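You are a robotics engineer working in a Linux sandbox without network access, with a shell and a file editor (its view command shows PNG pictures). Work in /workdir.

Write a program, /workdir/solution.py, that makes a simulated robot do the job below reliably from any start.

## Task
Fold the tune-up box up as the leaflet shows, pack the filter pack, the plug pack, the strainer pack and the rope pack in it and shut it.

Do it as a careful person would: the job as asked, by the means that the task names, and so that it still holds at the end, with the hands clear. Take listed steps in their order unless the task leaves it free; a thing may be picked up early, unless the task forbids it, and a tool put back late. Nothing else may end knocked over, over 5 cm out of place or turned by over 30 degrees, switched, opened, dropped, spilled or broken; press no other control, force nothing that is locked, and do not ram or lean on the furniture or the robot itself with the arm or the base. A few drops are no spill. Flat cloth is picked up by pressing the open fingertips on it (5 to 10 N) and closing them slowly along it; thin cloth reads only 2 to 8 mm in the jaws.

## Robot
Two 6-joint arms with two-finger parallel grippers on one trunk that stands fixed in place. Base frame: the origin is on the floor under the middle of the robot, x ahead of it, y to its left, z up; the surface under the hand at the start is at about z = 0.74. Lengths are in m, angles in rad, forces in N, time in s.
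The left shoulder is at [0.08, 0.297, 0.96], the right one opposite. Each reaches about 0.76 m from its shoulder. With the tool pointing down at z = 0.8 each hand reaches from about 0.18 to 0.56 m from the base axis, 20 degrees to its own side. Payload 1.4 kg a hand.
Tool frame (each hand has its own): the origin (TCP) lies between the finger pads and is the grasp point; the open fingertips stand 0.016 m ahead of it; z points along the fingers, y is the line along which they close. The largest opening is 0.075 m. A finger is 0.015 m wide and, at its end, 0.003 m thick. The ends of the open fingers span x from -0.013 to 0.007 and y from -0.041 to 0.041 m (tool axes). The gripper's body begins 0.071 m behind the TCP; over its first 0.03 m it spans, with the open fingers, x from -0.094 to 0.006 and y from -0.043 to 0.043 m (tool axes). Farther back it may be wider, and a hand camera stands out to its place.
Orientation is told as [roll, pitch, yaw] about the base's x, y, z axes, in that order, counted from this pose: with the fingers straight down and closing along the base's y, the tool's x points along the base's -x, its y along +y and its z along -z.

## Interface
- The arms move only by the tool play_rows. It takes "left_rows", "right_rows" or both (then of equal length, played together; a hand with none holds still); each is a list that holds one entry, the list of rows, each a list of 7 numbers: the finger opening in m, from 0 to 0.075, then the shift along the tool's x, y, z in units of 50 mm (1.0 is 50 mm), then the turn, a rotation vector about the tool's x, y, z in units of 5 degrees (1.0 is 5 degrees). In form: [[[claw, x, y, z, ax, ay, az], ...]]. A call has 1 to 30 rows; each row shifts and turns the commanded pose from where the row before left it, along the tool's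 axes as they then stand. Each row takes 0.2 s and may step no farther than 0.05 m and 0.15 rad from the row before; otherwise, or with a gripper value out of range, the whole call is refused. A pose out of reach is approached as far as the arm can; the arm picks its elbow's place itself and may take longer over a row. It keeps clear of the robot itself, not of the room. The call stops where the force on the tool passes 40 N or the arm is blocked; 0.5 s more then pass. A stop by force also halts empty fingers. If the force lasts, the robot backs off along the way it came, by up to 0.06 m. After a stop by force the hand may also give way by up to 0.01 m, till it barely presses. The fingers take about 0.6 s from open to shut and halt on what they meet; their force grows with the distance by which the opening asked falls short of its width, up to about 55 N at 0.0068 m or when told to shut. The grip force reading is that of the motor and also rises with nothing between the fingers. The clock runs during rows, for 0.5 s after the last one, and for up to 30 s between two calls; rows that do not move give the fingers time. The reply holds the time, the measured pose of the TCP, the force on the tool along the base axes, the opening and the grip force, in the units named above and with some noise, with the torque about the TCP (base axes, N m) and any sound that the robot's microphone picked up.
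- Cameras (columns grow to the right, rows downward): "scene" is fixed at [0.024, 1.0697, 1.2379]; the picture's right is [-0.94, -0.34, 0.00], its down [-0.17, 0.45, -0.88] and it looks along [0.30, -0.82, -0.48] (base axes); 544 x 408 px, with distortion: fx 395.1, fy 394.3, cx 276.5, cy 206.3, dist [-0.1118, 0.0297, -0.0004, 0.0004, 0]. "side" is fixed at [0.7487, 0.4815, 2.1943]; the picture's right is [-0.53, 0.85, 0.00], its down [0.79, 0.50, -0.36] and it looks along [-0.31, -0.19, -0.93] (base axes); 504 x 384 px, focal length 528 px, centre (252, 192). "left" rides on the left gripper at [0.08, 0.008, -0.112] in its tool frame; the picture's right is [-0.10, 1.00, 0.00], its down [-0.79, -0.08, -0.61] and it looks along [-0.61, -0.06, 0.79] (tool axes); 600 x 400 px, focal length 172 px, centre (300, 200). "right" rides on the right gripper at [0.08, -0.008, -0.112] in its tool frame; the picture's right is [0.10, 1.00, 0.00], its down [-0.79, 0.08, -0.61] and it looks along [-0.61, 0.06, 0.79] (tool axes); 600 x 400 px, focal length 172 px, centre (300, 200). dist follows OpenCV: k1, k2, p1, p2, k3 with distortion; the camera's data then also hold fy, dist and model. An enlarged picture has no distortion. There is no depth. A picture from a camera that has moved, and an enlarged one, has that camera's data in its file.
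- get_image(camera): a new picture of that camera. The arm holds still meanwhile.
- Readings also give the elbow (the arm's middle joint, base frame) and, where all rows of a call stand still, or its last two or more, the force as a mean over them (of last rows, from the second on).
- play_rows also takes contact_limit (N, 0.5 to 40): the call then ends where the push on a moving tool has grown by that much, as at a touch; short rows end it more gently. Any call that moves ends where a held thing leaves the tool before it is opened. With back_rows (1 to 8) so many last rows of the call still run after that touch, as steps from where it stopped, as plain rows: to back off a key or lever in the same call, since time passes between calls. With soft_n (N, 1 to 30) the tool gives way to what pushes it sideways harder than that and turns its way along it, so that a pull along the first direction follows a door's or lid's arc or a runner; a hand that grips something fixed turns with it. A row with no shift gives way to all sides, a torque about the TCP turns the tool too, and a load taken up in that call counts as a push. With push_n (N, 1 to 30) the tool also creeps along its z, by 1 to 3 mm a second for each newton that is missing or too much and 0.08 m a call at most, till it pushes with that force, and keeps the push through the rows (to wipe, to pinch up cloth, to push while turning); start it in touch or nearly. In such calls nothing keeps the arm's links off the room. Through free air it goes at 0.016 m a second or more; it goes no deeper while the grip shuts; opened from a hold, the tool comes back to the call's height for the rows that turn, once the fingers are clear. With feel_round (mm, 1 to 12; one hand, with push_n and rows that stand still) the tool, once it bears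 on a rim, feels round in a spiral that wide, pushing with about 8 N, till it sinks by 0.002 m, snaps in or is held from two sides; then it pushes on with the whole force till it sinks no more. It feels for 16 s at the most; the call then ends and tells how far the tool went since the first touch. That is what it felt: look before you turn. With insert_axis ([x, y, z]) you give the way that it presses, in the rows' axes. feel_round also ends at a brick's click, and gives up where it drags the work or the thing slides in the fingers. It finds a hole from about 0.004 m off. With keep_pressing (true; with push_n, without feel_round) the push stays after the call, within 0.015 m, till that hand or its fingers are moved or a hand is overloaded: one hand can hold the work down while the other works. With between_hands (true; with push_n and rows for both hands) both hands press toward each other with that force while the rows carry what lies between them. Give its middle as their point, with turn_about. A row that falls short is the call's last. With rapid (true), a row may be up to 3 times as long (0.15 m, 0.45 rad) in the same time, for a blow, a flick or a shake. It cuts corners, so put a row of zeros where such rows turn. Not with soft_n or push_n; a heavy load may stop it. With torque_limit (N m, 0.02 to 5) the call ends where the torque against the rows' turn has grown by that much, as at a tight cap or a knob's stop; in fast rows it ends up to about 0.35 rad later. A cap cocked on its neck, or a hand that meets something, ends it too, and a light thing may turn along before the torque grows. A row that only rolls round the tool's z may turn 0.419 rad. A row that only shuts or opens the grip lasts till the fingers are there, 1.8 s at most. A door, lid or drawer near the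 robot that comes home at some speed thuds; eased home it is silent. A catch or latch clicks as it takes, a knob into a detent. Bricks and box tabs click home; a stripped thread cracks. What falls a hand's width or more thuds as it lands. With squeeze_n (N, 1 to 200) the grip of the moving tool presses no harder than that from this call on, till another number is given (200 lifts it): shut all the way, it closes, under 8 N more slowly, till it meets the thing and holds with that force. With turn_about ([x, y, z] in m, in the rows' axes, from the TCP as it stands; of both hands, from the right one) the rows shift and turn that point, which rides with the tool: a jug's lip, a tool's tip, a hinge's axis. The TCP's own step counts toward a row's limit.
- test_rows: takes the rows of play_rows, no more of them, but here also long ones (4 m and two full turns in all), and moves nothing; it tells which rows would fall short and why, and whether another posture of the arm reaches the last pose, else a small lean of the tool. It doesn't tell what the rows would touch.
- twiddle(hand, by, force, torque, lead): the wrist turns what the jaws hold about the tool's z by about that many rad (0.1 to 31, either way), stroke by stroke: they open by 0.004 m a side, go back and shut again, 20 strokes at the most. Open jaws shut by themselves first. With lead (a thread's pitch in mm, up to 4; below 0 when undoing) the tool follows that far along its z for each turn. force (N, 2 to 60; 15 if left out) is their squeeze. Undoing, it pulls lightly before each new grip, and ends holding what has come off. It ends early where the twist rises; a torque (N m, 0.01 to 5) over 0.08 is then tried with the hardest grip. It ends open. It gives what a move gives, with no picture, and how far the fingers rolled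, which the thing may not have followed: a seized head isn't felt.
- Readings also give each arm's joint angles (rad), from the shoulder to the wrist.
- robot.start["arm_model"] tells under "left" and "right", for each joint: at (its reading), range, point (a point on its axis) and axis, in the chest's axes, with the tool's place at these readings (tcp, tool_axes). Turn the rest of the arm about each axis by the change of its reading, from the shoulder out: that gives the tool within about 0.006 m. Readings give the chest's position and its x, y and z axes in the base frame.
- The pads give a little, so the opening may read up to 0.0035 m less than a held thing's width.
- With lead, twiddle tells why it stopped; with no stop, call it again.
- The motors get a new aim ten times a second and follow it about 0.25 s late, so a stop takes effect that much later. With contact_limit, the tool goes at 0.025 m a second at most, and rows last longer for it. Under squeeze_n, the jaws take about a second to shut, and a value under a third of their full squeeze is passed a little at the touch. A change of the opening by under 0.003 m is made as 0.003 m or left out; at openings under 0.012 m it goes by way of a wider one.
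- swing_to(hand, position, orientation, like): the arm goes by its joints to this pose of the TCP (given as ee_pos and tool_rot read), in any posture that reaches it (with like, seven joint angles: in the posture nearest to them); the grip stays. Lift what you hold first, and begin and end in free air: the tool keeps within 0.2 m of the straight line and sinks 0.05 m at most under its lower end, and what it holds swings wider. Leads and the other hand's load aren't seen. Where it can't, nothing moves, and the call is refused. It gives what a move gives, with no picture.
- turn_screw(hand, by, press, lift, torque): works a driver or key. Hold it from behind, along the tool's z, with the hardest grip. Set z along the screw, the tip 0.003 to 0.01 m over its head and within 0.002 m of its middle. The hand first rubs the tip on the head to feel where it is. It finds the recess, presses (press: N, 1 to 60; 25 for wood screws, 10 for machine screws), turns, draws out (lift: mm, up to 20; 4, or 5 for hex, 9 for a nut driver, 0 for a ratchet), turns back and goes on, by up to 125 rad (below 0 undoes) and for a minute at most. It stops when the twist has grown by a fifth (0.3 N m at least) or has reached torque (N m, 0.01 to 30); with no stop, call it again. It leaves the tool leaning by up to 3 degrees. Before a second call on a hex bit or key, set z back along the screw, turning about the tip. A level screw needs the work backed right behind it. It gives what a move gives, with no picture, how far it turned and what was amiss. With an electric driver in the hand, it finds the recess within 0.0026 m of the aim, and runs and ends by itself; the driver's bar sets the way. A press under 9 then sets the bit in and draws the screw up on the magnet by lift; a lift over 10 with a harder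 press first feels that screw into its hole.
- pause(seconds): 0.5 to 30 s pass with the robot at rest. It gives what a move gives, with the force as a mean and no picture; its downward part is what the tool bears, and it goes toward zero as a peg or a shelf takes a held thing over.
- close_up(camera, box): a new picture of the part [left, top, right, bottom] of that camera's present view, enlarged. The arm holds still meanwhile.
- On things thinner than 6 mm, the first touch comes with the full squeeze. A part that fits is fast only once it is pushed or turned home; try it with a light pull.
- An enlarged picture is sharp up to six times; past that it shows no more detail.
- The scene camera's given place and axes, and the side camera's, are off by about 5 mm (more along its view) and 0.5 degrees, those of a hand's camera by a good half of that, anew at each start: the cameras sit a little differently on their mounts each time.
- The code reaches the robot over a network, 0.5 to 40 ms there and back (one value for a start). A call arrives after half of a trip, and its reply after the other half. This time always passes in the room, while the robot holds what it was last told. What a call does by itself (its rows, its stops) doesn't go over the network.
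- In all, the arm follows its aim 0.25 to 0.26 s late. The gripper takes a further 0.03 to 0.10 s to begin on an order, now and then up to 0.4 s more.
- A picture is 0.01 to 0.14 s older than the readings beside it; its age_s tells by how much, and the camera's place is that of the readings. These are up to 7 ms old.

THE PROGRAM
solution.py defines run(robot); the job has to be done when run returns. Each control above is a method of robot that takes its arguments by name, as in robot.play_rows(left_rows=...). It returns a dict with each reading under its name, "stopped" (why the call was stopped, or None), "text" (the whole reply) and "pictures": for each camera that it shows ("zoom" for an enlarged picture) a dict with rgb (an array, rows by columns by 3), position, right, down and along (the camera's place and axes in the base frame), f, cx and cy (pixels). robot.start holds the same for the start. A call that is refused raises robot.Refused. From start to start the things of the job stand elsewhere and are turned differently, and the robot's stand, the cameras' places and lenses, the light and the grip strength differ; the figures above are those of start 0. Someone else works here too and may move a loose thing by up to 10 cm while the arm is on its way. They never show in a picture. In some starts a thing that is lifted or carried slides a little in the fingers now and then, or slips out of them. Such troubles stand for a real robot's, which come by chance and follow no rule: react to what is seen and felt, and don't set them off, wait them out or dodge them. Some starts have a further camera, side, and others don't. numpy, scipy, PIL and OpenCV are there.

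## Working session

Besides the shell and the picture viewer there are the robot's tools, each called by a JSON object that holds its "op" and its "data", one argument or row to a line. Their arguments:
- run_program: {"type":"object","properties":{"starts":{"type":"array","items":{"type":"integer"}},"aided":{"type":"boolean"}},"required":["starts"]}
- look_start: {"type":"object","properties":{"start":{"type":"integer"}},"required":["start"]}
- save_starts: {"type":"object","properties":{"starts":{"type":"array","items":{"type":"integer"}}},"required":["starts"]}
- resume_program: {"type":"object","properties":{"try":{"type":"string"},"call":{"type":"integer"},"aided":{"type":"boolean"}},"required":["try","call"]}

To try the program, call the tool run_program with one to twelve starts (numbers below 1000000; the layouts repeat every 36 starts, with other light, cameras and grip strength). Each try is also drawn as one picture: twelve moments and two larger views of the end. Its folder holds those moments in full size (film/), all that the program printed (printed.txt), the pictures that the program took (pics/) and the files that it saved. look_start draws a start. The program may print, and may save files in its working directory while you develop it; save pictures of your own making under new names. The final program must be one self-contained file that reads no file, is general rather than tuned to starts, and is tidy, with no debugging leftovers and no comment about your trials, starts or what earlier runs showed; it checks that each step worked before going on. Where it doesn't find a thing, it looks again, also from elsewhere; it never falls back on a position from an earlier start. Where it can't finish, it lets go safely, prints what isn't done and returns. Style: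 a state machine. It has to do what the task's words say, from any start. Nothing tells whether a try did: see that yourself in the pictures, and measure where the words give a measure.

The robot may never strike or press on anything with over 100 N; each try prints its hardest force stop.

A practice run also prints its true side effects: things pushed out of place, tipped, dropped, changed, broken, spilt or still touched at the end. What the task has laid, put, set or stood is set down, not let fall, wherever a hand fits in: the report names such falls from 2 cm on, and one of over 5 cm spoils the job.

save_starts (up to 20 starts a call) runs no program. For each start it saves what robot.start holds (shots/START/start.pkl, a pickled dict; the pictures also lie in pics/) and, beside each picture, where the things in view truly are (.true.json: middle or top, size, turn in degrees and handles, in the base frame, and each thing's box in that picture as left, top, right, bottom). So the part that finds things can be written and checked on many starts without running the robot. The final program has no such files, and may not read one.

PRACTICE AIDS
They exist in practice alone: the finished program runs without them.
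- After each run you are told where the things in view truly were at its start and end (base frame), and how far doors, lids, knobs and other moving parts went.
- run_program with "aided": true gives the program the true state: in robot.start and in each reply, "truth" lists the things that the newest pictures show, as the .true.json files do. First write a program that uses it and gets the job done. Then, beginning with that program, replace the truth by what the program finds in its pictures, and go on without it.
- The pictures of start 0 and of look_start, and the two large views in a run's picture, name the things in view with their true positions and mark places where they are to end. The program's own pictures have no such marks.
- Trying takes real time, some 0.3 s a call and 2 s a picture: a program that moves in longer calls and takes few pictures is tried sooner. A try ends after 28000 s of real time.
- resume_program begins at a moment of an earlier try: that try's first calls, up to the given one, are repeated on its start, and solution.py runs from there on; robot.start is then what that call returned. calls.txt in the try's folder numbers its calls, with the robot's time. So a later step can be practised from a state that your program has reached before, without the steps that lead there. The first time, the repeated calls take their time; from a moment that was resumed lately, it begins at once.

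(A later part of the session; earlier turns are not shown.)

```bash
cd /workdir; ls; wc -l src/*.py dev/*.py solution.py; cat src/a_geom.py src/b_arm.py
```

```text
dev
pics
runs
shots
solution.py
src
start0
view
  106 src/a_geom.py
  224 src/b_arm.py
   89 src/c_box.py
  247 src/d_see.py
   77 src/e_rig.py
  142 src/f_plan.py
  206 src/g_fold.py
   29 dev/calfit.py
   18 dev/calfit2.py
   27 dev/calfit3.py
   31 dev/clear_fit.py
   20 dev/clear_fit2.py
   16 dev/clear_fit3.py
   95 dev/exp.py
   55 dev/fit0.py
   17 dev/geo.py
   10 dev/kin_test.py
   36 dev/mock.py
   11 dev/mont.py
   14 dev/rect.py
   13 dev/rect2.py
   10 dev/summ.py
   12 dev/t1.py
   18 dev/util.py
   25 solution.py
 1548 total
import itertools
import math

import cv2
import numpy as np
from scipy import ndimage
from scipy.spatial import distance
from scipy.spatial.transform import Rotation

# Lengths are in mm and angles in degrees everywhere; the robot's units appear only in Robot calls.

X, Y, Z = np.eye(3)
TOOL_DOWN = np.diag([-1.0, 1.0, -1.0])
HANDS = ("left", "right")
TIP = 16.0                      # the fingertips lie this far ahead of the TCP
OPEN = 75.0


class Trouble(Exception):
    """A step did not work."""


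def unit(v):
    v = np.asarray(v, float)
    return v / np.linalg.norm(v)


def wrap(angle, period=360.0):
    return (angle + period / 2) % period - period / 2


def sind(a):
    return math.sin(math.radians(a))


def cosd(a):
    return math.cos(math.radians(a))


def heading(v):
    return math.degrees(math.atan2(v[1], v[0]))


def rot(axis, angle):
    x, y, z = unit(axis)
    k = np.array([[0, -z, y], [z, 0, -x], [-y, x, 0]])
    return np.eye(3) + sind(angle) * k + (1 - cosd(angle)) * k @ k


def rotvec(R):
    return np.degrees(Rotation.from_matrix(R).as_rotvec())


def from_rotvec(v):
    return Rotation.from_rotvec(np.radians(v)).as_matrix()


def frame(R=None, p=(0, 0, 0)):
    T = np.eye(4)
    if R is not None:
        T[:3, :3] = R
    T[:3, 3] = p
    return T


def shift(*p):
    return frame(None, p[0] if len(p) == 1 else p)


def inv(T):
    return frame(T[:3, :3].T, -T[:3, :3].T @ T[:3, 3])


def apply(T, points):
    return np.asarray(points, float) @ T[:3, :3].T + T[:3, 3]


def turn_about(point, axis, angle):
    R = rot(axis, angle)
    return frame(R, point - R @ np.asarray(point, float))


def planar(x, y, yaw, z=0.0):
    return frame(rot(Z, yaw), (x, y, z))


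def blend(A, B, s):
    turn = from_rotvec(s * rotvec(A[:3, :3].T @ B[:3, :3]))
    return frame(A[:3, :3] @ turn, (1 - s) * A[:3, 3] + s * B[:3, 3])


def apart(A, B):
    """Distance and angle between two poses."""
    return np.linalg.norm(A[:3, 3] - B[:3, 3]), np.linalg.norm(rotvec(A[:3, :3].T @ B[:3, :3]))


def aim(along, camera_side):
    """Tool orientation with the fingers pointing along one direction and the camera toward another."""
    z = unit(along)
    x = unit(np.asarray(camera_side, float) - z * np.dot(z, camera_side))
    return np.column_stack([x, np.cross(z, x), z])


def tip_pose(R, point, tip=(0, 0, TIP)):
    """The TCP pose that puts a given point of the fingers on a point."""
    return frame(R, np.asarray(point, float) - R @ np.asarray(tip, float))
from a_geom import *


# ---------------------------------------------------------------- arms

JOINT_LOW = np.array([-148.0, -88.0, 2.0, -88.0, 2.0, -118.0])
JOINT_HIGH = np.array([173.0, 118.0, 175.0, 88.0, 178.0, 118.0])
SHOULDER_Z = 960.0
UPPER_ARM, FOREARM, FOREARM_SLOPE = 264.0, math.hypot(245, 60), math.atan2(60, 245)
WRIST_IN_TOOL = np.array([-44.0, 0.0, -166.3])


def side_of(hand):
    return 1.0 if hand == "left" else -1.0


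def arm_base(hand):
    return np.array([60.0, 300.0 * side_of(hand), SHOULDER_Z])


def posture(hand, T):
    """Joint angles for a TCP pose, the margin to the nearest joint limit, and points along the arm."""
    s = side_of(hand)
    wrist = apply(T, WRIST_IN_TOOL)
    d = wrist - arm_base(hand)
    yaw = heading(d)
    plane = rot(Z, yaw)
    R = plane.T @ T[:3, :3]
    pitch = math.atan2(-R[0, 2], -R[2, 2])
    roll = math.degrees(math.asin(max(-1.0, min(1.0, R[1, 2]))))
    rest = (rot(Y, math.degrees(pitch)) @ rot(X, roll)).T @ R @ TOOL_DOWN
    spin = heading(rest[:, 0])
    r = math.hypot(d[0], d[1]) - 20 + 74 * math.sin(pitch)
    h = d[2] + 74 * math.cos(pitch)
    span = math.hypot(r, h)
    spare = UPPER_ARM + FOREARM - span
    span = min(max(span, 30.0), UPPER_ARM + FOREARM - 1e-6)
    upper = math.atan2(h, r) + math.acos((UPPER_ARM ** 2 + span ** 2 - FOREARM ** 2) / (2 * UPPER_ARM * span))
    er, eh = UPPER_ARM * math.cos(upper), UPPER_ARM * math.sin(upper)
    fore = math.degrees(FOREARM_SLOPE - math.atan2(h - eh, r - er))
    q2 = 90 - math.degrees(upper)
    q = np.array([-s * yaw, q2, 90 + fore - q2, 90 + math.degrees(pitch) - fore, 90 + s * roll, s * spin])
    margin = min(np.min(q - JOINT_LOW), np.min(JOINT_HIGH - q), spare)
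    points = [arm_base(hand) + plane @ (20 + a, 0, b) for a, b in ((0, 0), (er, eh), (r, h))] + [wrist]
    return q, margin, np.array(points)


def true_pose(hand, q, errors=np.zeros(27)):
    """The TCP pose for joint readings, given the arm's errors: 6 joint offsets, then 7 link shifts."""
    s = side_of(hand)
    q = q + errors[:6]
    links = ((rot(Z, -s * q[0]), arm_base(hand)), (rot(Y, q[1]), (20, 0, 0)), (rot(Y, q[2] - 90), (0, 0, 264)),
             (rot(Y, q[3] - 90), (245, 0, 60)), (rot(X, s * (q[4] - 90)), (0, 0, -74)),
             (rot(Z, s * q[5]), (0, 0, 0)), (TOOL_DOWN, (-44, 0, -166.3)))
    T = np.eye(4)
    for (R, p), off in zip(links, errors[6:].reshape(7, 3)):
        T = T @ frame(R, p + off)
    return T


def camera_mount(hand):
    s = side_of(hand)
    axes = np.array([[-0.0978 * s, -0.7866, -0.6096], [0.9952, -0.0773 * s, -0.0599 * s], [0, -0.6126, 0.7904]])
    return frame(Rotation.from_matrix(axes).as_matrix(), (79.8, 7.8 * s, -112.0))


def cuboid(xs, ys, zs):
    return np.array([(x, y, z) for x in xs for y in ys for z in zs], float)


def rod(a, b, radius):
    along = unit(np.subtract(b, a))
    across = unit(np.cross(along, X if abs(along[0]) < 0.8 else Y))
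    ring = np.array([rot(along, k * 45) @ across for k in range(8)]) * radius * 1.05
    return np.vstack([a + ring, b + ring])


def gripper_parts(hand, gap):
    """Convex pieces of the gripper in the tool frame."""
    levels = ((TIP, -5, 3), (-14, -35, 7.5), (-42, -64, 19), (-52, -100, 23), (-65, -100, 23))
    parts = []
    for s in (-1, 1):
        rings = [cuboid((x, 7), (s * gap / 2, s * (gap / 2 + t)), (z,)) for z, x, t in levels]
        parts += [np.vstack(pair) for pair in zip(rings, rings[1:])]
    y = 8 * side_of(hand)
    return parts + [cuboid((-97, 7), (-43, 43), (-90, -65)), rod((-44, 0, -90), (-44, 0, -200), 29),
                    cuboid((68, 98), (y - 12, y + 12), (-135, -105)), rod((-20, 0, -122), (75, y, -124), 6)]


def arm_parts(hand, T):
    """Convex pieces of the arm in the base frame."""
    shoulder, elbow, forearm_end, wrist = posture(hand, T)[2]
    outward = unit(np.cross(T[:3, 2], np.cross(Z, wrist - shoulder)))
    return [rod(shoulder, elbow, 42), rod(elbow, forearm_end, 45), rod(forearm_end, wrist, 40),
            rod(wrist, wrist + 72 * outward, 32), rod(forearm_end, wrist + 55 * outward, 32)]


def build_finger_balls():
    """Balls (x, distance from the pad, z, radius) that fill one finger."""
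    balls = []
    for depth in (1.5, 6, 11, 17, 24, 31, 39, 48, 58, 70):
        radius = np.interp(depth, (0, 30, 58, 68), (3, 7.5, 19, 23)) / 2
        back = np.interp(depth, (0, 58, 68), (-5, -64, -100)) + radius
        count = math.ceil((7 - radius - back) / max(5, 1.3 * radius)) + 1
        balls += [(x, radius, TIP - depth, radius) for x in np.linspace(back, 7 - radius, count)]
    return np.array(balls)


FINGER_BALLS = build_finger_balls()
PALM_BALLS = np.array([(x, y, -78, 14) for x in (-84, -64, -44, -24, -6) for y in (-30, -10, 10, 30)]
                      + [(-44, 0, -z, 30) for z in (105, 125, 145, 166)]
                      + [(83, 0, -120, 24), (50, 0, -123, 12), (25, 0, -123, 12), (0, 0, -122, 12)], float)


def finger_balls(T, gap):
    x, y, z, radius = FINGER_BALLS.T
    centres = np.vstack([np.c_[x, s * (gap / 2 + y), z] for s in (-1, 1)])
    return np.c_[apply(T, centres), np.tile(radius, 2)]


def arm_balls(T, joints):
    """Balls (centre, radius) round the gripper's body and the arm, in the base frame."""
    shoulder, elbow, forearm_end, wrist = joints
    outward = unit(np.cross(T[:3, 2], np.cross(Z, wrist - shoulder)))
    arm = [(*forearm_end, 52), (*(wrist + 65 * outward), 38), (*((forearm_end + wrist) / 2 + 58 * outward), 34)]
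    arm += [(*(forearm_end + s * (elbow - forearm_end)), 36) for s in (0.2, 0.4, 0.6, 0.8)]
    return np.vstack([np.c_[apply(T, PALM_BALLS[:, :3]), PALM_BALLS[:, 3]], arm])


class Hands:
    """Moves the two tools through absolute poses and keeps track of what they were told."""

    def __init__(self, robot):
        self.robot = robot
        self.reply = robot.start
        self.told = {h: self.pose(h) for h in HANDS}
        self.grip = {h: OPEN for h in HANDS}

    def pose(self, hand):
        R = Rotation.from_euler("xyz", self.reply[hand + "_tool_rot"]).as_matrix() @ TOOL_DOWN
        return frame(R, 1000 * np.array(self.reply[hand + "_ee_pos"]))

    def force(self, hand):
        return np.array(self.reply[hand + "_contact_force"], float)

    def gap(self, hand):
        return 1000 * self.reply[hand + "_finger_gap"]

    def swing(self, hand, T):
        """Goes by the joints; returns whether the robot found a way."""
        q = np.radians(posture(hand, T)[0])
        try:
            self.reply = self.robot.swing_to(
                hand=hand, position=(T[:3, 3] / 1000).tolist(), like=np.insert(q, 2, 0.0).tolist(),
                orientation=Rotation.from_matrix(T[:3, :3] @ TOOL_DOWN).as_euler("xyz").tolist())
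        except self.robot.Refused:
            return False
        self.told[hand] = self.pose(hand) if self.reply["stopped"] else T.copy()
        return not self.reply["stopped"]

    def move(self, paths, speed=150.0, turn=35.0, grips=None, settle=0, **options):
        """Follows the waypoints {hand: [pose, ...]}, with one opening for all of them or one for each.

        Two hands pass their waypoints together. Returns why the robot stopped early, or None.
        """
        step, twist = min(0.2 * speed, 45.0), min(0.2 * turn, 8.0)
        count = max(1, *(len(p) for p in paths.values()))
        stops, openings = {}, {}
        for h, path in paths.items():
            stops[h] = [self.told[h], *path]
            stops[h] += stops[h][-1:] * (count - len(path))
            wanted = (grips or {}).get(h, self.grip[h])
            openings[h] = [self.grip[h], *wanted] if np.ndim(wanted) else [wanted] * (count + 1)
        marks = []
        for i in range(count):
            legs = [apart(*s[i:i + 2]) for s in stops.values()]
            n = max(1, math.ceil(max(max(d / step, a / twist) for d, a in legs) - 1e-6))
            marks += [(i, (k + 1) / n) for k in range(n)]
        marks += marks[-1:] * settle
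        for first in range(0, len(marks), 30):
            tracks, rows = {}, {}
            for h in paths:
                part = marks[first:first + 30]
                tracks[h] = [self.told[h]] + [blend(*stops[h][i:i + 2], s) for i, s in part]
                widths = [np.clip(np.interp(s, (0, 1), openings[h][i:i + 2]), 0, OPEN) for i, s in part]
                rows[h + "_rows"] = [[self._row(*leg) for leg in zip(widths, tracks[h], tracks[h][1:])]]
                self.grip[h] = float(widths[-1])
            self.reply = self.robot.play_rows(**rows, **options)
            stopped = self.reply["stopped"]
            for h, track in tracks.items():
                self.told[h] = self._told_after(h, track, stopped)
            if stopped:
                return stopped
        return None

    @staticmethod
    def _row(width, A, B):
        step = inv(A) @ B
        return [float(width) / 1000] + (step[:3, 3] / 50).tolist() + (rotvec(step[:3, :3]) / 5).tolist()

    def _told_after(self, hand, track, stopped):
        if not stopped:
            return track[-1]
        here = self.pose(hand)
        if "row's line" not in stopped:
            return here
        fine = [blend(a, b, s) for a, b in zip(track, track[1:]) for s in np.linspace(0, 1, 21)]
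        return min(fine, key=lambda T: np.dot(apart(T, here), (1.0, 0.5)))

    def go(self, hand, *poses, grip=None, **options):
        return self.move({hand: list(poses)}, grips=None if grip is None else {hand: grip}, **options)

    def set_grip(self, hand, width, **options):
        return self.go(hand, grip=width, settle=1, **options)

    def pause(self, seconds):
        self.reply = self.robot.pause(seconds=seconds)

    def picture(self, camera, box=None):
        if box is None:
            self.seen = self.robot.get_image(camera=camera)
        else:
            self.seen = self.robot.close_up(camera=camera, box=[int(round(b)) for b in box])
        return self.seen["pictures"][camera if box is None else "zoom"]
```

```bash
cd /workdir; cat src/c_box.py src/d_see.py
```

```text
from b_arm import *


# ---------------------------------------------------------------- the box

CARD = 3.0
TABLE_Z = 740.0


def mirrored(outline):
    return [(-u, v) for u, v in outline[::-1]]


def symmetric(half):
    return half + mirrored(half)


def build_panels():
    """Panel name -> (parent, point on its crease, crease axis, outline), in the flat blank.

    The origin lies on the table under the middle of the floor; the lid is toward +v.
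    """
    ear = [(100, 83.5), (148, 83.5), (148, 124), (138, 143.2), (100, 143.2)]
    wing = [(92.5, 146.3), (100, 148), (110, 154.3), (120, 164), (129, 179), (137.2, 195.3), (137.2, 278.7),
            (92.5, 295.6)]
    panels = {
        "floor": (None, (0, 0), X, symmetric([(96.5, -86.6), (96.5, 86.6)])),
        "front": ("floor", (0, -86.6), -X, symmetric([(98, -140), (98, -86.6)])),
        "ridge": ("front", (0, -139.7), -X, symmetric([(94.3, -146.4), (94.5, -140)])),
        "inner": ("ridge", (0, -146.4), -X, symmetric([(36, -198), (38, -201), (68, -201), (70, -198),
                                                       (91, -198), (94.3, -146.4)])),
        "back": ("floor", (0, 86.6), X, symmetric([(96.5, 86.6), (96.5, 140)])),
        "lid": ("back", (0, 139.7), X, symmetric([(92.5, 140), (92.5, 302.7)])),
        "flap": ("lid", (0, 302.3), X, symmetric([(87, 302.7), (76, 347.5)])),
    }
    for name, s in (("near", -1), ("far", 1)):
        def place(outline, s=s):
            return outline if s > 0 else mirrored(outline)
        panels[name + " side"] = ("floor", (s * 96.5, 0), -s * Y,
                                  place([(96.5, -83.5), (149.7, -83.5), (149.7, 83.5), (96.5, 83.5)]))
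        panels[name + " front ear"] = (name + " side", (0, -83.2), -X, place([(u, -v) for u, v in ear[::-1]]))
        panels[name + " back ear"] = (name + " side", (0, 83.2), X, place(ear))
        panels[name + " wing"] = ("lid", (s * 92.5, 0), -s * Y, place(wing))
    return {name: (parent, np.array([*point, CARD / 2]), axis, np.array(outline, float))
            for name, (parent, point, axis, outline) in panels.items()}


PANELS = build_panels()
CREASES = [name for name in PANELS if name != "floor"]


def panel_frames(angles):
    """Where each panel of the flat blank goes under the given crease angles."""
    frames = {"floor": np.eye(4)}
    for name in CREASES:
        parent, point, axis, _ = PANELS[name]
        frames[name] = frames[parent] @ turn_about(point, axis, angles.get(name, 0.0))
    return frames


class View:
    """A picture with its camera; the pose's columns are right, down and along."""

    def __init__(self, name, picture):
        self.name = name
        self.rgb = np.asarray(picture["rgb"])
        R = Rotation.from_matrix(np.column_stack([picture[k] for k in ("right", "down", "along")])).as_matrix()
        self.given = self.pose = frame(R, 1000 * np.asarray(picture["position"], float))
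        self.f = np.array([picture["f"], picture.get("fy", picture["f"])], float)
        self.centre = np.array([picture["cx"], picture["cy"]], float) - 0.5
        self.size = self.rgb.shape[1::-1]
        if picture.get("dist") is not None:
            K = np.array([[self.f[0], 0, self.centre[0]], [0, self.f[1], self.centre[1]], [0, 0, 1]])
            self.rgb = cv2.undistort(self.rgb, K, np.asarray(picture["dist"], float))

    def project(self, points, pose=None):
        c = apply(inv(self.pose if pose is None else pose), points)
        return self.centre + self.f * c[..., :2] / np.maximum(c[..., 2:], 1.0)

    def rays(self, pixels):
        xy = (np.asarray(pixels, float) - self.centre) / self.f
        return np.concatenate([xy, np.ones_like(xy[..., :1])], -1) @ self.pose[:3, :3].T

    def on_level(self, pixels, z):
        d = self.rays(pixels)
        return self.pose[:3, 3] + d * ((z - self.pose[2, 3]) / d[..., 2:])

    def holds(self, pixels, border=0.0):
        return np.all((pixels >= border) & (pixels <= np.array(self.size) - 1 - border), axis=-1)
from c_box import *


# ---------------------------------------------------------------- seeing

def card_likeness(rgb):
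    """0 to 1 for each pixel: how much its colour is that of brown card, whatever the shade."""
    c = cv2.GaussianBlur(rgb.astype(np.float32), (0, 0), 0.7) + 2
    warmth = np.log(c[..., 0] / c[..., 2])
    tint = np.log(c[..., 0] / c[..., 1]) - 0.42 * warmth
    return (np.clip((warmth - 0.25) / 0.2, 0, 1) * np.clip((1.25 - warmth) / 0.15, 0, 1)
            * np.clip((0.18 - abs(tint)) / 0.06, 0, 1) * np.clip((c[..., 0] - 25) / 20, 0, 1))


def sample(image, pixels):
    p = np.asarray(pixels, np.float32)
    return cv2.remap(image, p[..., 0], p[..., 1], cv2.INTER_LINEAR, borderMode=cv2.BORDER_REPLICATE)


def silhouette(view, parts):
    """Mask of the convex pieces (base frame) in a picture."""
    mask = np.zeros(view.size[::-1], np.uint8)
    for part in parts:
        depth = apply(inv(view.pose), part)[:, 2] - 25
        ahead, behind = depth > 0, depth <= 0
        if not ahead.any():
            continue
        s = (depth[ahead, None] / (depth[ahead, None] - depth[None, behind]))[..., None]
        cuts = (part[ahead, None] * (1 - s) + part[None, behind] * s).reshape(-1, 3)
        pixels = np.clip(view.project(np.vstack([part[ahead], cuts])), -2e4, 2e4)
        cv2.fillConvexPoly(mask, cv2.convexHull(np.round(pixels).astype(np.int32)), 1)
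    return mask


def build_edge_samples():
    """Points along the panels' outlines, with panel number, direction along and direction outward."""
    rows = []
    for i, (_, _, _, outline) in enumerate(PANELS.values()):
        after = np.roll(outline, -1, 0)
        turn = np.sign(np.sum(outline[:, 0] * after[:, 1] - outline[:, 1] * after[:, 0]))
        for a, b in zip(outline, after):
            length = np.linalg.norm(b - a)
            count, t = int(length / 6), (b - a) / length
            rows += [[i, *(a + (k + 0.5) / count * (b - a)), CARD / 2, *t, 0, turn * t[1], -turn * t[0], 0]
                     for k in range(count)]
    rows = np.array(rows)
    return rows[:, 0].astype(int), rows[:, 1:4], rows[:, 4:7], rows[:, 7:]


EDGE_PANEL, EDGE_POINT, EDGE_ALONG, EDGE_OUT = build_edge_samples()


def panel_slabs(frames):
    return [apply(frames[name], np.vstack([np.c_[outline, np.full(len(outline), z)] for z in (0, CARD)]))
            for name, (_, _, _, outline) in PANELS.items()]


def outline_in(view, frames):
    """The points of the box's outer contour: panel numbers, places, pixels and outward directions."""
    stack = np.array([frames[name] for name in PANELS])[EDGE_PANEL]
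    R = stack[:, :3, :3]
    middle = np.einsum("nij,nj->ni", R, EDGE_POINT) + stack[:, :3, 3]
    along, out = np.einsum("nij,nj->ni", R, EDGE_ALONG), np.einsum("nij,nj->ni", R, EDGE_OUT)
    across = np.cross(middle - view.pose[:3, 3], along)
    across *= np.sign(np.sum(across * out, 1))[:, None] / (np.linalg.norm(across, axis=1)[:, None] + 1e-9)
    points = middle + R[:, :, 2] * (CARD / 2 * np.sign(np.sum(across * R[:, :, 2], 1)))[:, None]
    pixels = view.project(points)
    tangent = view.project(points + along) - pixels
    normal = np.c_[tangent[:, 1], -tangent[:, 0]] / (np.linalg.norm(tangent, axis=1)[:, None] + 1e-9)
    normal *= np.sign(np.sum((view.project(points + across) - pixels) * normal, 1))[:, None]
    box = silhouette(view, panel_slabs(frames)).astype(np.float32)
    beyond = sample(box, pixels[:, None] + np.array([2.5, 4.0])[None, :, None] * normal[:, None]).max(1)
    keep = view.holds(pixels, 4) & (apply(inv(view.pose), points)[:, 2] > 40) & (beyond < 0.3)
    return EDGE_PANEL[keep], points[keep], pixels[keep], normal[keep]


def find_card_edges(view, pixels, normals, reach, hidden):
    """Offsets along the normals to where the card ends, and whether such an edge was found."""
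    s = np.arange(-np.ceil(reach.max()) - 4, np.ceil(reach.max()) + 4.01, 0.5)
    line = pixels[:, None] + s[None, :, None] * normals[:, None]
    step = ndimage.correlate1d(sample(view.card, line), np.r_[np.ones(6), 0, -np.ones(6)] / 6, mode="nearest")
    slope = -ndimage.gaussian_filter1d(sample(view.warm, line), 1.5, order=1)
    usable = (step > 0.45) & (abs(s) <= reach[:, None]) & (sample(hidden, line) < 0.1) & view.holds(line, 2)
    score = np.where(usable, slope, 0) * np.exp(-0.5 * (s / reach[:, None]) ** 2)
    i, n = np.clip(score.argmax(1), 1, len(s) - 2), np.arange(len(pixels))
    a, b, c = slope[n, i - 1], slope[n, i], slope[n, i + 1]
    return s[i] + 0.5 * np.clip(0.5 * (a - c) / (a - 2 * b + c - 1e-9), -1, 1), score[n, i] > 0.6


class Estimate:
    """Kalman filter over the errors of arms and cameras, the box's place and its crease angles."""

    SLACK = np.array([0.8] * 3 + [0.2] * 3)

    def __init__(self):
        spreads = {"place": [1.0, 1.0, 0.2], "creases": [0.2] * len(CREASES)}
        for hand in HANDS:
            spreads[hand, "arm"] = [3.0] * 6 + [12.0] * 3 + [2.0] * 15 + [3.0] * 3
            spreads[hand, "mount"] = [3.5] * 3 + [0.35] * 3
            spreads[hand, "slack"] = list(self.SLACK)
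        for camera in ("scene", "side"):
            spreads[camera] = [8.0, 8.0, 12.0] + [0.7] * 3
        ends = np.cumsum([len(s) for s in spreads.values()])
        self.part = {key: np.arange(end - len(s), end) for (key, s), end in zip(spreads.items(), ends)}
        self.P = np.diag(np.concatenate(list(spreads.values())) ** 2)
        self.x = np.zeros(ends[-1])
        self.last_joints = {}

    def loosen(self, index, spread, value=None):
        """Forgets what was known about some of the state."""
        self.P[index, :] = self.P[:, index] = 0
        self.P[index, index] = np.square(spread)
        if value is not None:
            self.x[index] = value

    def crease_index(self, name):
        return self.part["creases"][CREASES.index(name)]

    def box(self, x=None):
        return planar(*(self.x if x is None else x)[self.part["place"]], TABLE_Z)

    def angles(self, x=None):
        return dict(zip(CREASES, (self.x if x is None else x)[self.part["creases"]]))

    def frames(self, x=None):
        box = self.box(x)
        return {name: box @ F for name, F in panel_frames(self.angles(x)).items()}

    @staticmethod
    def nudge(d):
        return frame(from_rotvec(d[3:]), d[:3])

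    def tool_at(self, hand, q, x=None):
        x = self.x if x is None else x
        return true_pose(hand, q, x[self.part[hand, "arm"]]) @ self.nudge(x[self.part[hand, "slack"]])

    def tool(self, hand, read, x=None):
        """Where the TCP truly is when it reads as given."""
        return self.tool_at(hand, posture(hand, read)[0], x)

    def reading(self, hand, true):
        """What the TCP has to read to be truly at a pose."""
        read = true
        for _ in range(4):
            read = read @ inv(self.tool(hand, read)) @ true
        return read

    def camera(self, view, x=None):
        x = self.x if x is None else x
        if view.name not in HANDS:
            return view.given @ self.nudge(x[self.part[view.name]])
        mount = camera_mount(view.name)
        return self.tool(view.name, view.given @ inv(mount), x) @ mount @ self.nudge(x[self.part[view.name, "mount"]])

    def arm_moved(self, hand, read):
        """The play in the joints is the less known the farther the arm has gone since its last picture."""
        q = posture(hand, read)[0]
        kept = math.exp(-np.abs(q - self.last_joints.get(hand, q)).max() / 20)
        index = self.part[hand, "slack"]
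        self.x[index] *= kept
        self.P[index, :] *= kept
        self.P[:, index] *= kept
        self.P[index, index] += (1 - kept ** 2) * self.SLACK ** 2
        self.last_joints[hand] = q

    def _jacobian(self, view, x, panels, points, normals):
        """How far each contour point moves along its normal, per unit of each state variable."""
        pose, eps = self.camera(view, x), 0.01
        J = np.zeros((len(points), len(x)))
        pixels = view.project(points, pose)
        keys = [(view.name, k) for k in ("arm", "mount", "slack")] if view.name in HANDS else [view.name]
        for j in np.concatenate([self.part[k] for k in keys]):
            moved = self.camera(view, x + eps * (np.arange(len(x)) == j))
            J[:, j] = np.sum((view.project(points, moved) - pixels) * normals, 1) / eps
        back = np.array([inv(F) for F in self.frames(x).values()])
        for j in np.concatenate([self.part["place"], self.part["creases"]]):
            change = (np.array(list(self.frames(x + eps * (np.arange(len(x)) == j)).values())) @ back)[panels]
            moved = np.einsum("nij,nj->ni", change[:, :3, :3], points) + change[:, :3, 3]
            J[:, j] = np.sum((view.project(moved, pose) - pixels) * normals, 1) / eps
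        return J

    def _solve(self, x, J, offsets, weights):
        """One Kalman update, linearised at x."""
        information = np.linalg.inv(self.P) + J.T @ (J * weights[:, None])
        P = np.linalg.inv(information)
        return self.x + P @ (J.T @ (weights * (offsets + J @ (x - self.x)))), P

    def fit(self, views, least=0.55):
        """Takes in the box's contour from pictures; returns the share of it that was found in place."""
        x, P = self.x.copy(), self.P
        for widest in (30, 20, 12, 8, 5, 3, 2.5):
            J, offsets, found, reach = [], [], [], []
            for view in views:
                view.pose = self.camera(view, x)
                panels, points, pixels, normals = outline_in(view, self.frames(x))
                clear = sample(view.hidden, pixels[:, None])[:, 0] < 0.1 if len(pixels) else np.zeros(0, bool)
                if clear.sum() < 5:
                    continue
                J.append(self._jacobian(view, x, panels[clear], points[clear], normals[clear]))
                reach.append(np.clip(3 * np.sqrt(np.sum(J[-1] @ self.P * J[-1], 1)), 2.5, widest))
                edges = find_card_edges(view, pixels[clear], normals[clear], reach[-1], view.hidden)
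                offsets.append(edges[0])
                found.append(edges[1])
            if not J:
                return 0.0
            J, offsets, found, reach = (np.concatenate(a) for a in (J, offsets, found, reach))
            start, rest = x, offsets
            for scale in (1.0, 0.5, 0.25, 0.15):
                weights = found / (1 + (rest / np.maximum(scale * reach, 0.7)) ** 2) ** 2
                x, P = self._solve(start, J, offsets, weights)
                rest = offsets - J @ (x - start)
        share = float(np.mean(found & (abs(rest) < 1.2)))
        if share >= least and found.sum() >= 20:
            self.x, self.P = x, P
        for view in views:
            view.pose = self.camera(view)
        return share

    def fit_fingertips(self, view, gap):
        """Ties a hand camera to its fingers, from a close picture of the open fingertips over card."""
        hand = view.name
        index = self.part[hand, "mount"]
        tips = np.array([(6.3, s * (gap / 2 + 1.3), 15.3) for s in (-1, 1)])

        def predict(d):
            return view.project(tips, camera_mount(hand) @ self.nudge(d)).ravel()

        seen, scale = [], view.f[0] / 172
        for u, v in predict(self.x[index]).reshape(2, 2):
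            left, top = int(u - 14 * scale), int(v - 14 * scale)
            if left < 0 or top < 0:
                return False
            red = cv2.GaussianBlur(view.rgb[top:int(v + 14 * scale), left:int(u + 14 * scale), 0], (0, 0), 1.0)
            labels, _ = ndimage.label(red < 0.5 * (np.percentile(red, 3) + np.percentile(red, 65)))
            bottom = labels[-1][labels[-1] > 0]
            if not bottom.size:
                return False
            rows, columns = np.nonzero(labels == np.bincount(bottom).argmax())
            near = rows <= rows.min() + 0.8 * scale
            if rows.min() == 0 or np.ptp(columns[near]) > 5 * scale:
                return False
            seen += [left + columns[near].mean(), top + rows.min() - 0.5]
        J = np.zeros((4, len(self.x)))
        base = predict(self.x[index])
        J[:, index] = np.column_stack([(predict(self.x[index] + 0.01 * e) - base) / 0.01 for e in np.eye(6)])
        self.x, self.P = self._solve(self.x, J, np.array(seen) - base, np.full(4, 1 / (0.25 * scale) ** 2))
        return True
```

```bash
cd /workdir; cat src/e_rig.py src/f_plan.py
```

```text
from d_see import *


# ---------------------------------------------------------------- hands and eyes together

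def other(hand):
    return HANDS[hand == "left"]


class Rig:
    """Moves the hands in true coordinates and keeps the estimate up to date."""

    def __init__(self, robot):
        self.hands = Hands(robot)
        self.estimate = Estimate()

    def where(self, hand):
        return self.estimate.tool(hand, self.hands.pose(hand))

    def aimed(self, hand):
        return self.estimate.tool(hand, self.hands.told[hand])

    def move(self, paths, **options):
        readings = {h: [self.estimate.reading(h, T) for T in path] for h, path in paths.items()}
        if any(posture(h, T)[1] < 1 for h, path in readings.items() for T in path):
            raise Trouble("a pose is out of the arm's reach")
        return self.hands.move(readings, **options)

    def go(self, hand, *poses, grip=None, **options):
        return self.move({hand: poses}, grips=None if grip is None else {hand: grip}, **options)

    def rebase(self, hand):
        """Takes the pose of a free hand as its command, which pushing lets drift."""
        self.hands.told[hand] = self.hands.pose(hand)

    def home_in(self, hand, T, within=1.2, **options):
        """Brings a free hand to a pose, making up for what the soft joints fall short."""
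        self.go(hand, T, **{"speed": 80.0, "settle": 1, **options})
        for _ in range(3):
            if np.linalg.norm(apply(self.where(hand), TIP * Z) - apply(T, TIP * Z)) < within:
                break
            self.rebase(hand)
            self.go(hand, T, settle=1)

    def swing(self, hand, T):
        return self.hands.swing(hand, self.estimate.reading(hand, T))

    def robot_parts(self, without_camera_of=None):
        parts = [cuboid((-110, 130), (-410, 410), (835, 905)), rod((0, 0, 300), (0, 0, 840), 75)]
        for hand in HANDS:
            T = self.where(hand)
            own = gripper_parts(hand, self.hands.gap(hand))
            parts += [apply(T, p) for p in (own[:-2] if hand == without_camera_of else own)] + arm_parts(hand, T)
        return parts

    def prepare(self, camera, picture):
        view = View(camera, picture)
        if camera in HANDS:
            self.estimate.arm_moved(camera, view.given @ inv(camera_mount(camera)))
        view.pose = self.estimate.camera(view)
        view.card = card_likeness(view.rgb)
        view.warm = view.rgb[..., 0].astype(np.float32) - view.rgb[..., 2]
        grow = 2 * int(np.clip(view.f[0] / 130, 5, 14)) + 1
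        view.hidden = cv2.dilate(silhouette(view, self.robot_parts(camera)),
                                 np.ones((grow, grow), np.uint8)).astype(np.float32)
        return view

    def view(self, camera, around=None):
        """A new picture; enlarged to hold the given points, if any."""
        if around is None:
            return self.prepare(camera, self.hands.picture(camera))
        whole = View(camera, self.hands.robot.start["pictures"][camera])
        pose = self.estimate.camera(whole) if camera not in HANDS else self.where(camera) @ camera_mount(camera)
        pixels = whole.project(around, pose)
        low = np.clip(pixels.min(0), 0, np.array(whole.size) - 40)
        high = np.clip(pixels.max(0), low + 39, whole.size)
        return self.prepare(camera, self.hands.picture(camera, [*low, *high]))
from e_rig import *


# ---------------------------------------------------------------- keeping clear

TRUNK = (shift(0, 0, 893), np.array([172.0, 410.0, 50.0]))
FIXED_BALLS = np.array([(60, 300, 978, 60), (60, -300, 978, 60)] + [(-47, 0, z, 27) for z in range(950, 1400, 40)], float)


def panel_block(name, F):
    outline = PANELS[name][3]
    low, high = outline.min(0), outline.max(0)
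    return F @ shift(*(low + high) / 2, CARD / 2), np.array([*(high - low) / 2, CARD / 2])


class Blocks:
    """Named cuboids, each a frame at its middle with half its size."""

    def __init__(self, blocks):
        self.names = list(blocks)
        self.back = np.array([inv(F) for F, _ in blocks.values()])
        self.half = np.array([half for _, half in blocks.values()])

    def gaps(self, balls):
        """The least distance of each cuboid from the balls."""
        local = balls[:, :3] @ self.back[:, :3, :3].transpose(0, 2, 1) + self.back[:, None, :3, 3]
        out = np.abs(local) - self.half[:, None]
        away = np.linalg.norm(np.maximum(out, 0), axis=2) + np.minimum(out.max(2), 0)
        return (away - balls[:, 3]).min(1)


def ball_gap(a, b):
    return (distance.cdist(a[:, :3], b[:, :3]) - a[:, 3:] - b[:, 3]).min()


def coarse_balls(hand, T, gap):
    return np.vstack([arm_balls(T, posture(hand, T)[2]), finger_balls(T, gap)[::5]])


class Room(Rig):
    """Knows what stands where, and finds ways for the arms."""

    def __init__(self, robot):
        super().__init__(robot)
        self.things = {}
        self.random = np.random.default_rng(0)

    def blocks(self, angles=None):
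        box = self.estimate.box()
        frames = panel_frames({**self.estimate.angles(), **(angles or {})})
        return Blocks({**{name: panel_block(name, box @ F) for name, F in frames.items()}, **self.things})

    def joint_room(self, hand, T):
        """How far a true pose is from the arm's limits and from the robot's own body."""
        _, margin, joints = posture(hand, self.estimate.reading(hand, T))
        balls = arm_balls(T, joints)
        return min(margin, Blocks({"trunk": TRUNK}).gaps(balls)[0], ball_gap(balls, FIXED_BALLS))

    def room(self, hand, T, gap, blocks, touched=()):
        """The least distance from the things in the room; the fingers may touch those named."""
        body, fingers = arm_balls(T, posture(hand, T)[2]), finger_balls(T, gap)
        free = [name not in touched for name in blocks.names]
        gaps = [blocks.gaps(body).min(), blocks.gaps(fingers)[free].min(initial=99.0),
                (body[:, 2] - body[:, 3]).min() - TABLE_Z]
        if "table" not in touched:
            gaps.append((fingers[:, 2] - fingers[:, 3]).min() - TABLE_Z)
        return min(gaps)

    def _way_checker(self, hand, ends, gap, load):
        blocks = self.blocks()
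        partner = np.vstack([coarse_balls(other(hand), self.where(other(hand)), self.hands.gap(other(hand))),
                             FIXED_BALLS])
        trunk = Blocks({"trunk": TRUNK})

        def rooms(q):
            T = self.estimate.tool_at(hand, q)
            _, margin, joints = posture(hand, true_pose(hand, q))
            balls = np.vstack([arm_balls(T, joints), finger_balls(T, gap)[::5]])
            free = self.room(hand, T, gap, blocks)
            if load is not None:
                carried = np.c_[apply(T, load[:, :3]), load[:, 3]]
                free = min(free, blocks.gaps(carried).min(), (carried[:, 2] - carried[:, 3]).min() - TABLE_Z)
                balls = np.vstack([balls, carried])
            return np.array([margin, trunk.gaps(balls)[0], ball_gap(balls, partner), free])

        wanted = np.array([6.0, 10.0, 22.0, 25.0])
        at_ends = [(q, rooms(q) - 0.5) for q in ends]

        def is_free(q):
            needed = np.min([wanted] + [r + 0.8 * max(0.0, np.abs(q - end).max() - 2) for end, r in at_ends], axis=0)
            return bool(np.all(rooms(q) >= needed))
        return is_free

    def _find_way(self, start, goal, is_free):
        """Joint waypoints from two random trees that grow toward each other."""
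        def steps(a, b):
            return np.linspace(a, b, 2 + int(np.abs(b - a).max() / 2.5))[1:]

        def is_clear(a, b):
            return all(is_free(q) for q in self.random.permutation(steps(a, b)))

        def grow(tree, target):
            branch = min(tree, key=lambda nodes: np.linalg.norm(nodes[-1] - target))
            reached = list(itertools.takewhile(is_free, steps(branch[-1], target)))
            if not reached:
                return None
            tree += [branch + [q] for q in reached[::-1][::6]]
            return branch + [reached[-1]]

        if is_clear(start, goal):
            return [start, goal]
        trees = [[start]], [[goal]]
        for i in range(600):
            spread = np.array([25, 25, 25, 25, 25, 40]) * self.random.uniform(0.2, 1.5)
            target = start + self.random.uniform() * (goal - start) + spread * self.random.normal(size=6)
            first = grow(trees[i % 2], np.clip(target, JOINT_LOW, JOINT_HIGH))
            second = first and grow(trees[1 - i % 2], first[-1])
            if second and np.allclose(first[-1], second[-1]):
                way = (first + second[-2::-1])[::1 - 2 * (i % 2)]
                for _ in range(25):
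                    a, b = sorted(self.random.integers(len(way) - 1, size=2))
                    p, q = (way[k] + self.random.uniform() * (way[k + 1] - way[k]) for k in (a, b))
                    if a < b and is_clear(p, q):
                        way = way[:a + 1] + [p, q] + way[b + 1:]
                return way
        raise Trouble("no free way for the arm")

    def travel(self, hand, T, grip=None, load=None, speed=200.0):
        """Goes to a true pose round everything known; a load is given as balls in the tool frame."""
        self.rebase(hand)
        start = posture(hand, self.hands.told[hand])[0]
        goal, margin, _ = posture(hand, self.estimate.reading(hand, T))
        if margin < 1:
            raise Trouble("a pose is out of the arm's reach")
        gap = max(self.hands.gap(hand), grip or 0.0)
        way = self._find_way(start, goal, self._way_checker(hand, (start, goal), gap, load))
        along = np.r_[0, np.cumsum([np.abs(b - a).max() + 1e-6 for a, b in zip(way, way[1:])])]
        marks = np.linspace(0, along[-1], 2 + int(along[-1] / 4.5))[1:]
        joints = np.column_stack([np.interp(marks, along, column) for column in np.transpose(way)])
        stopped = self.hands.go(hand, *[true_pose(hand, q) for q in joints], grip=grip, speed=speed, turn=40, settle=1)
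        if stopped:
            raise Trouble("the arm was stopped on its way: " + stopped)
```

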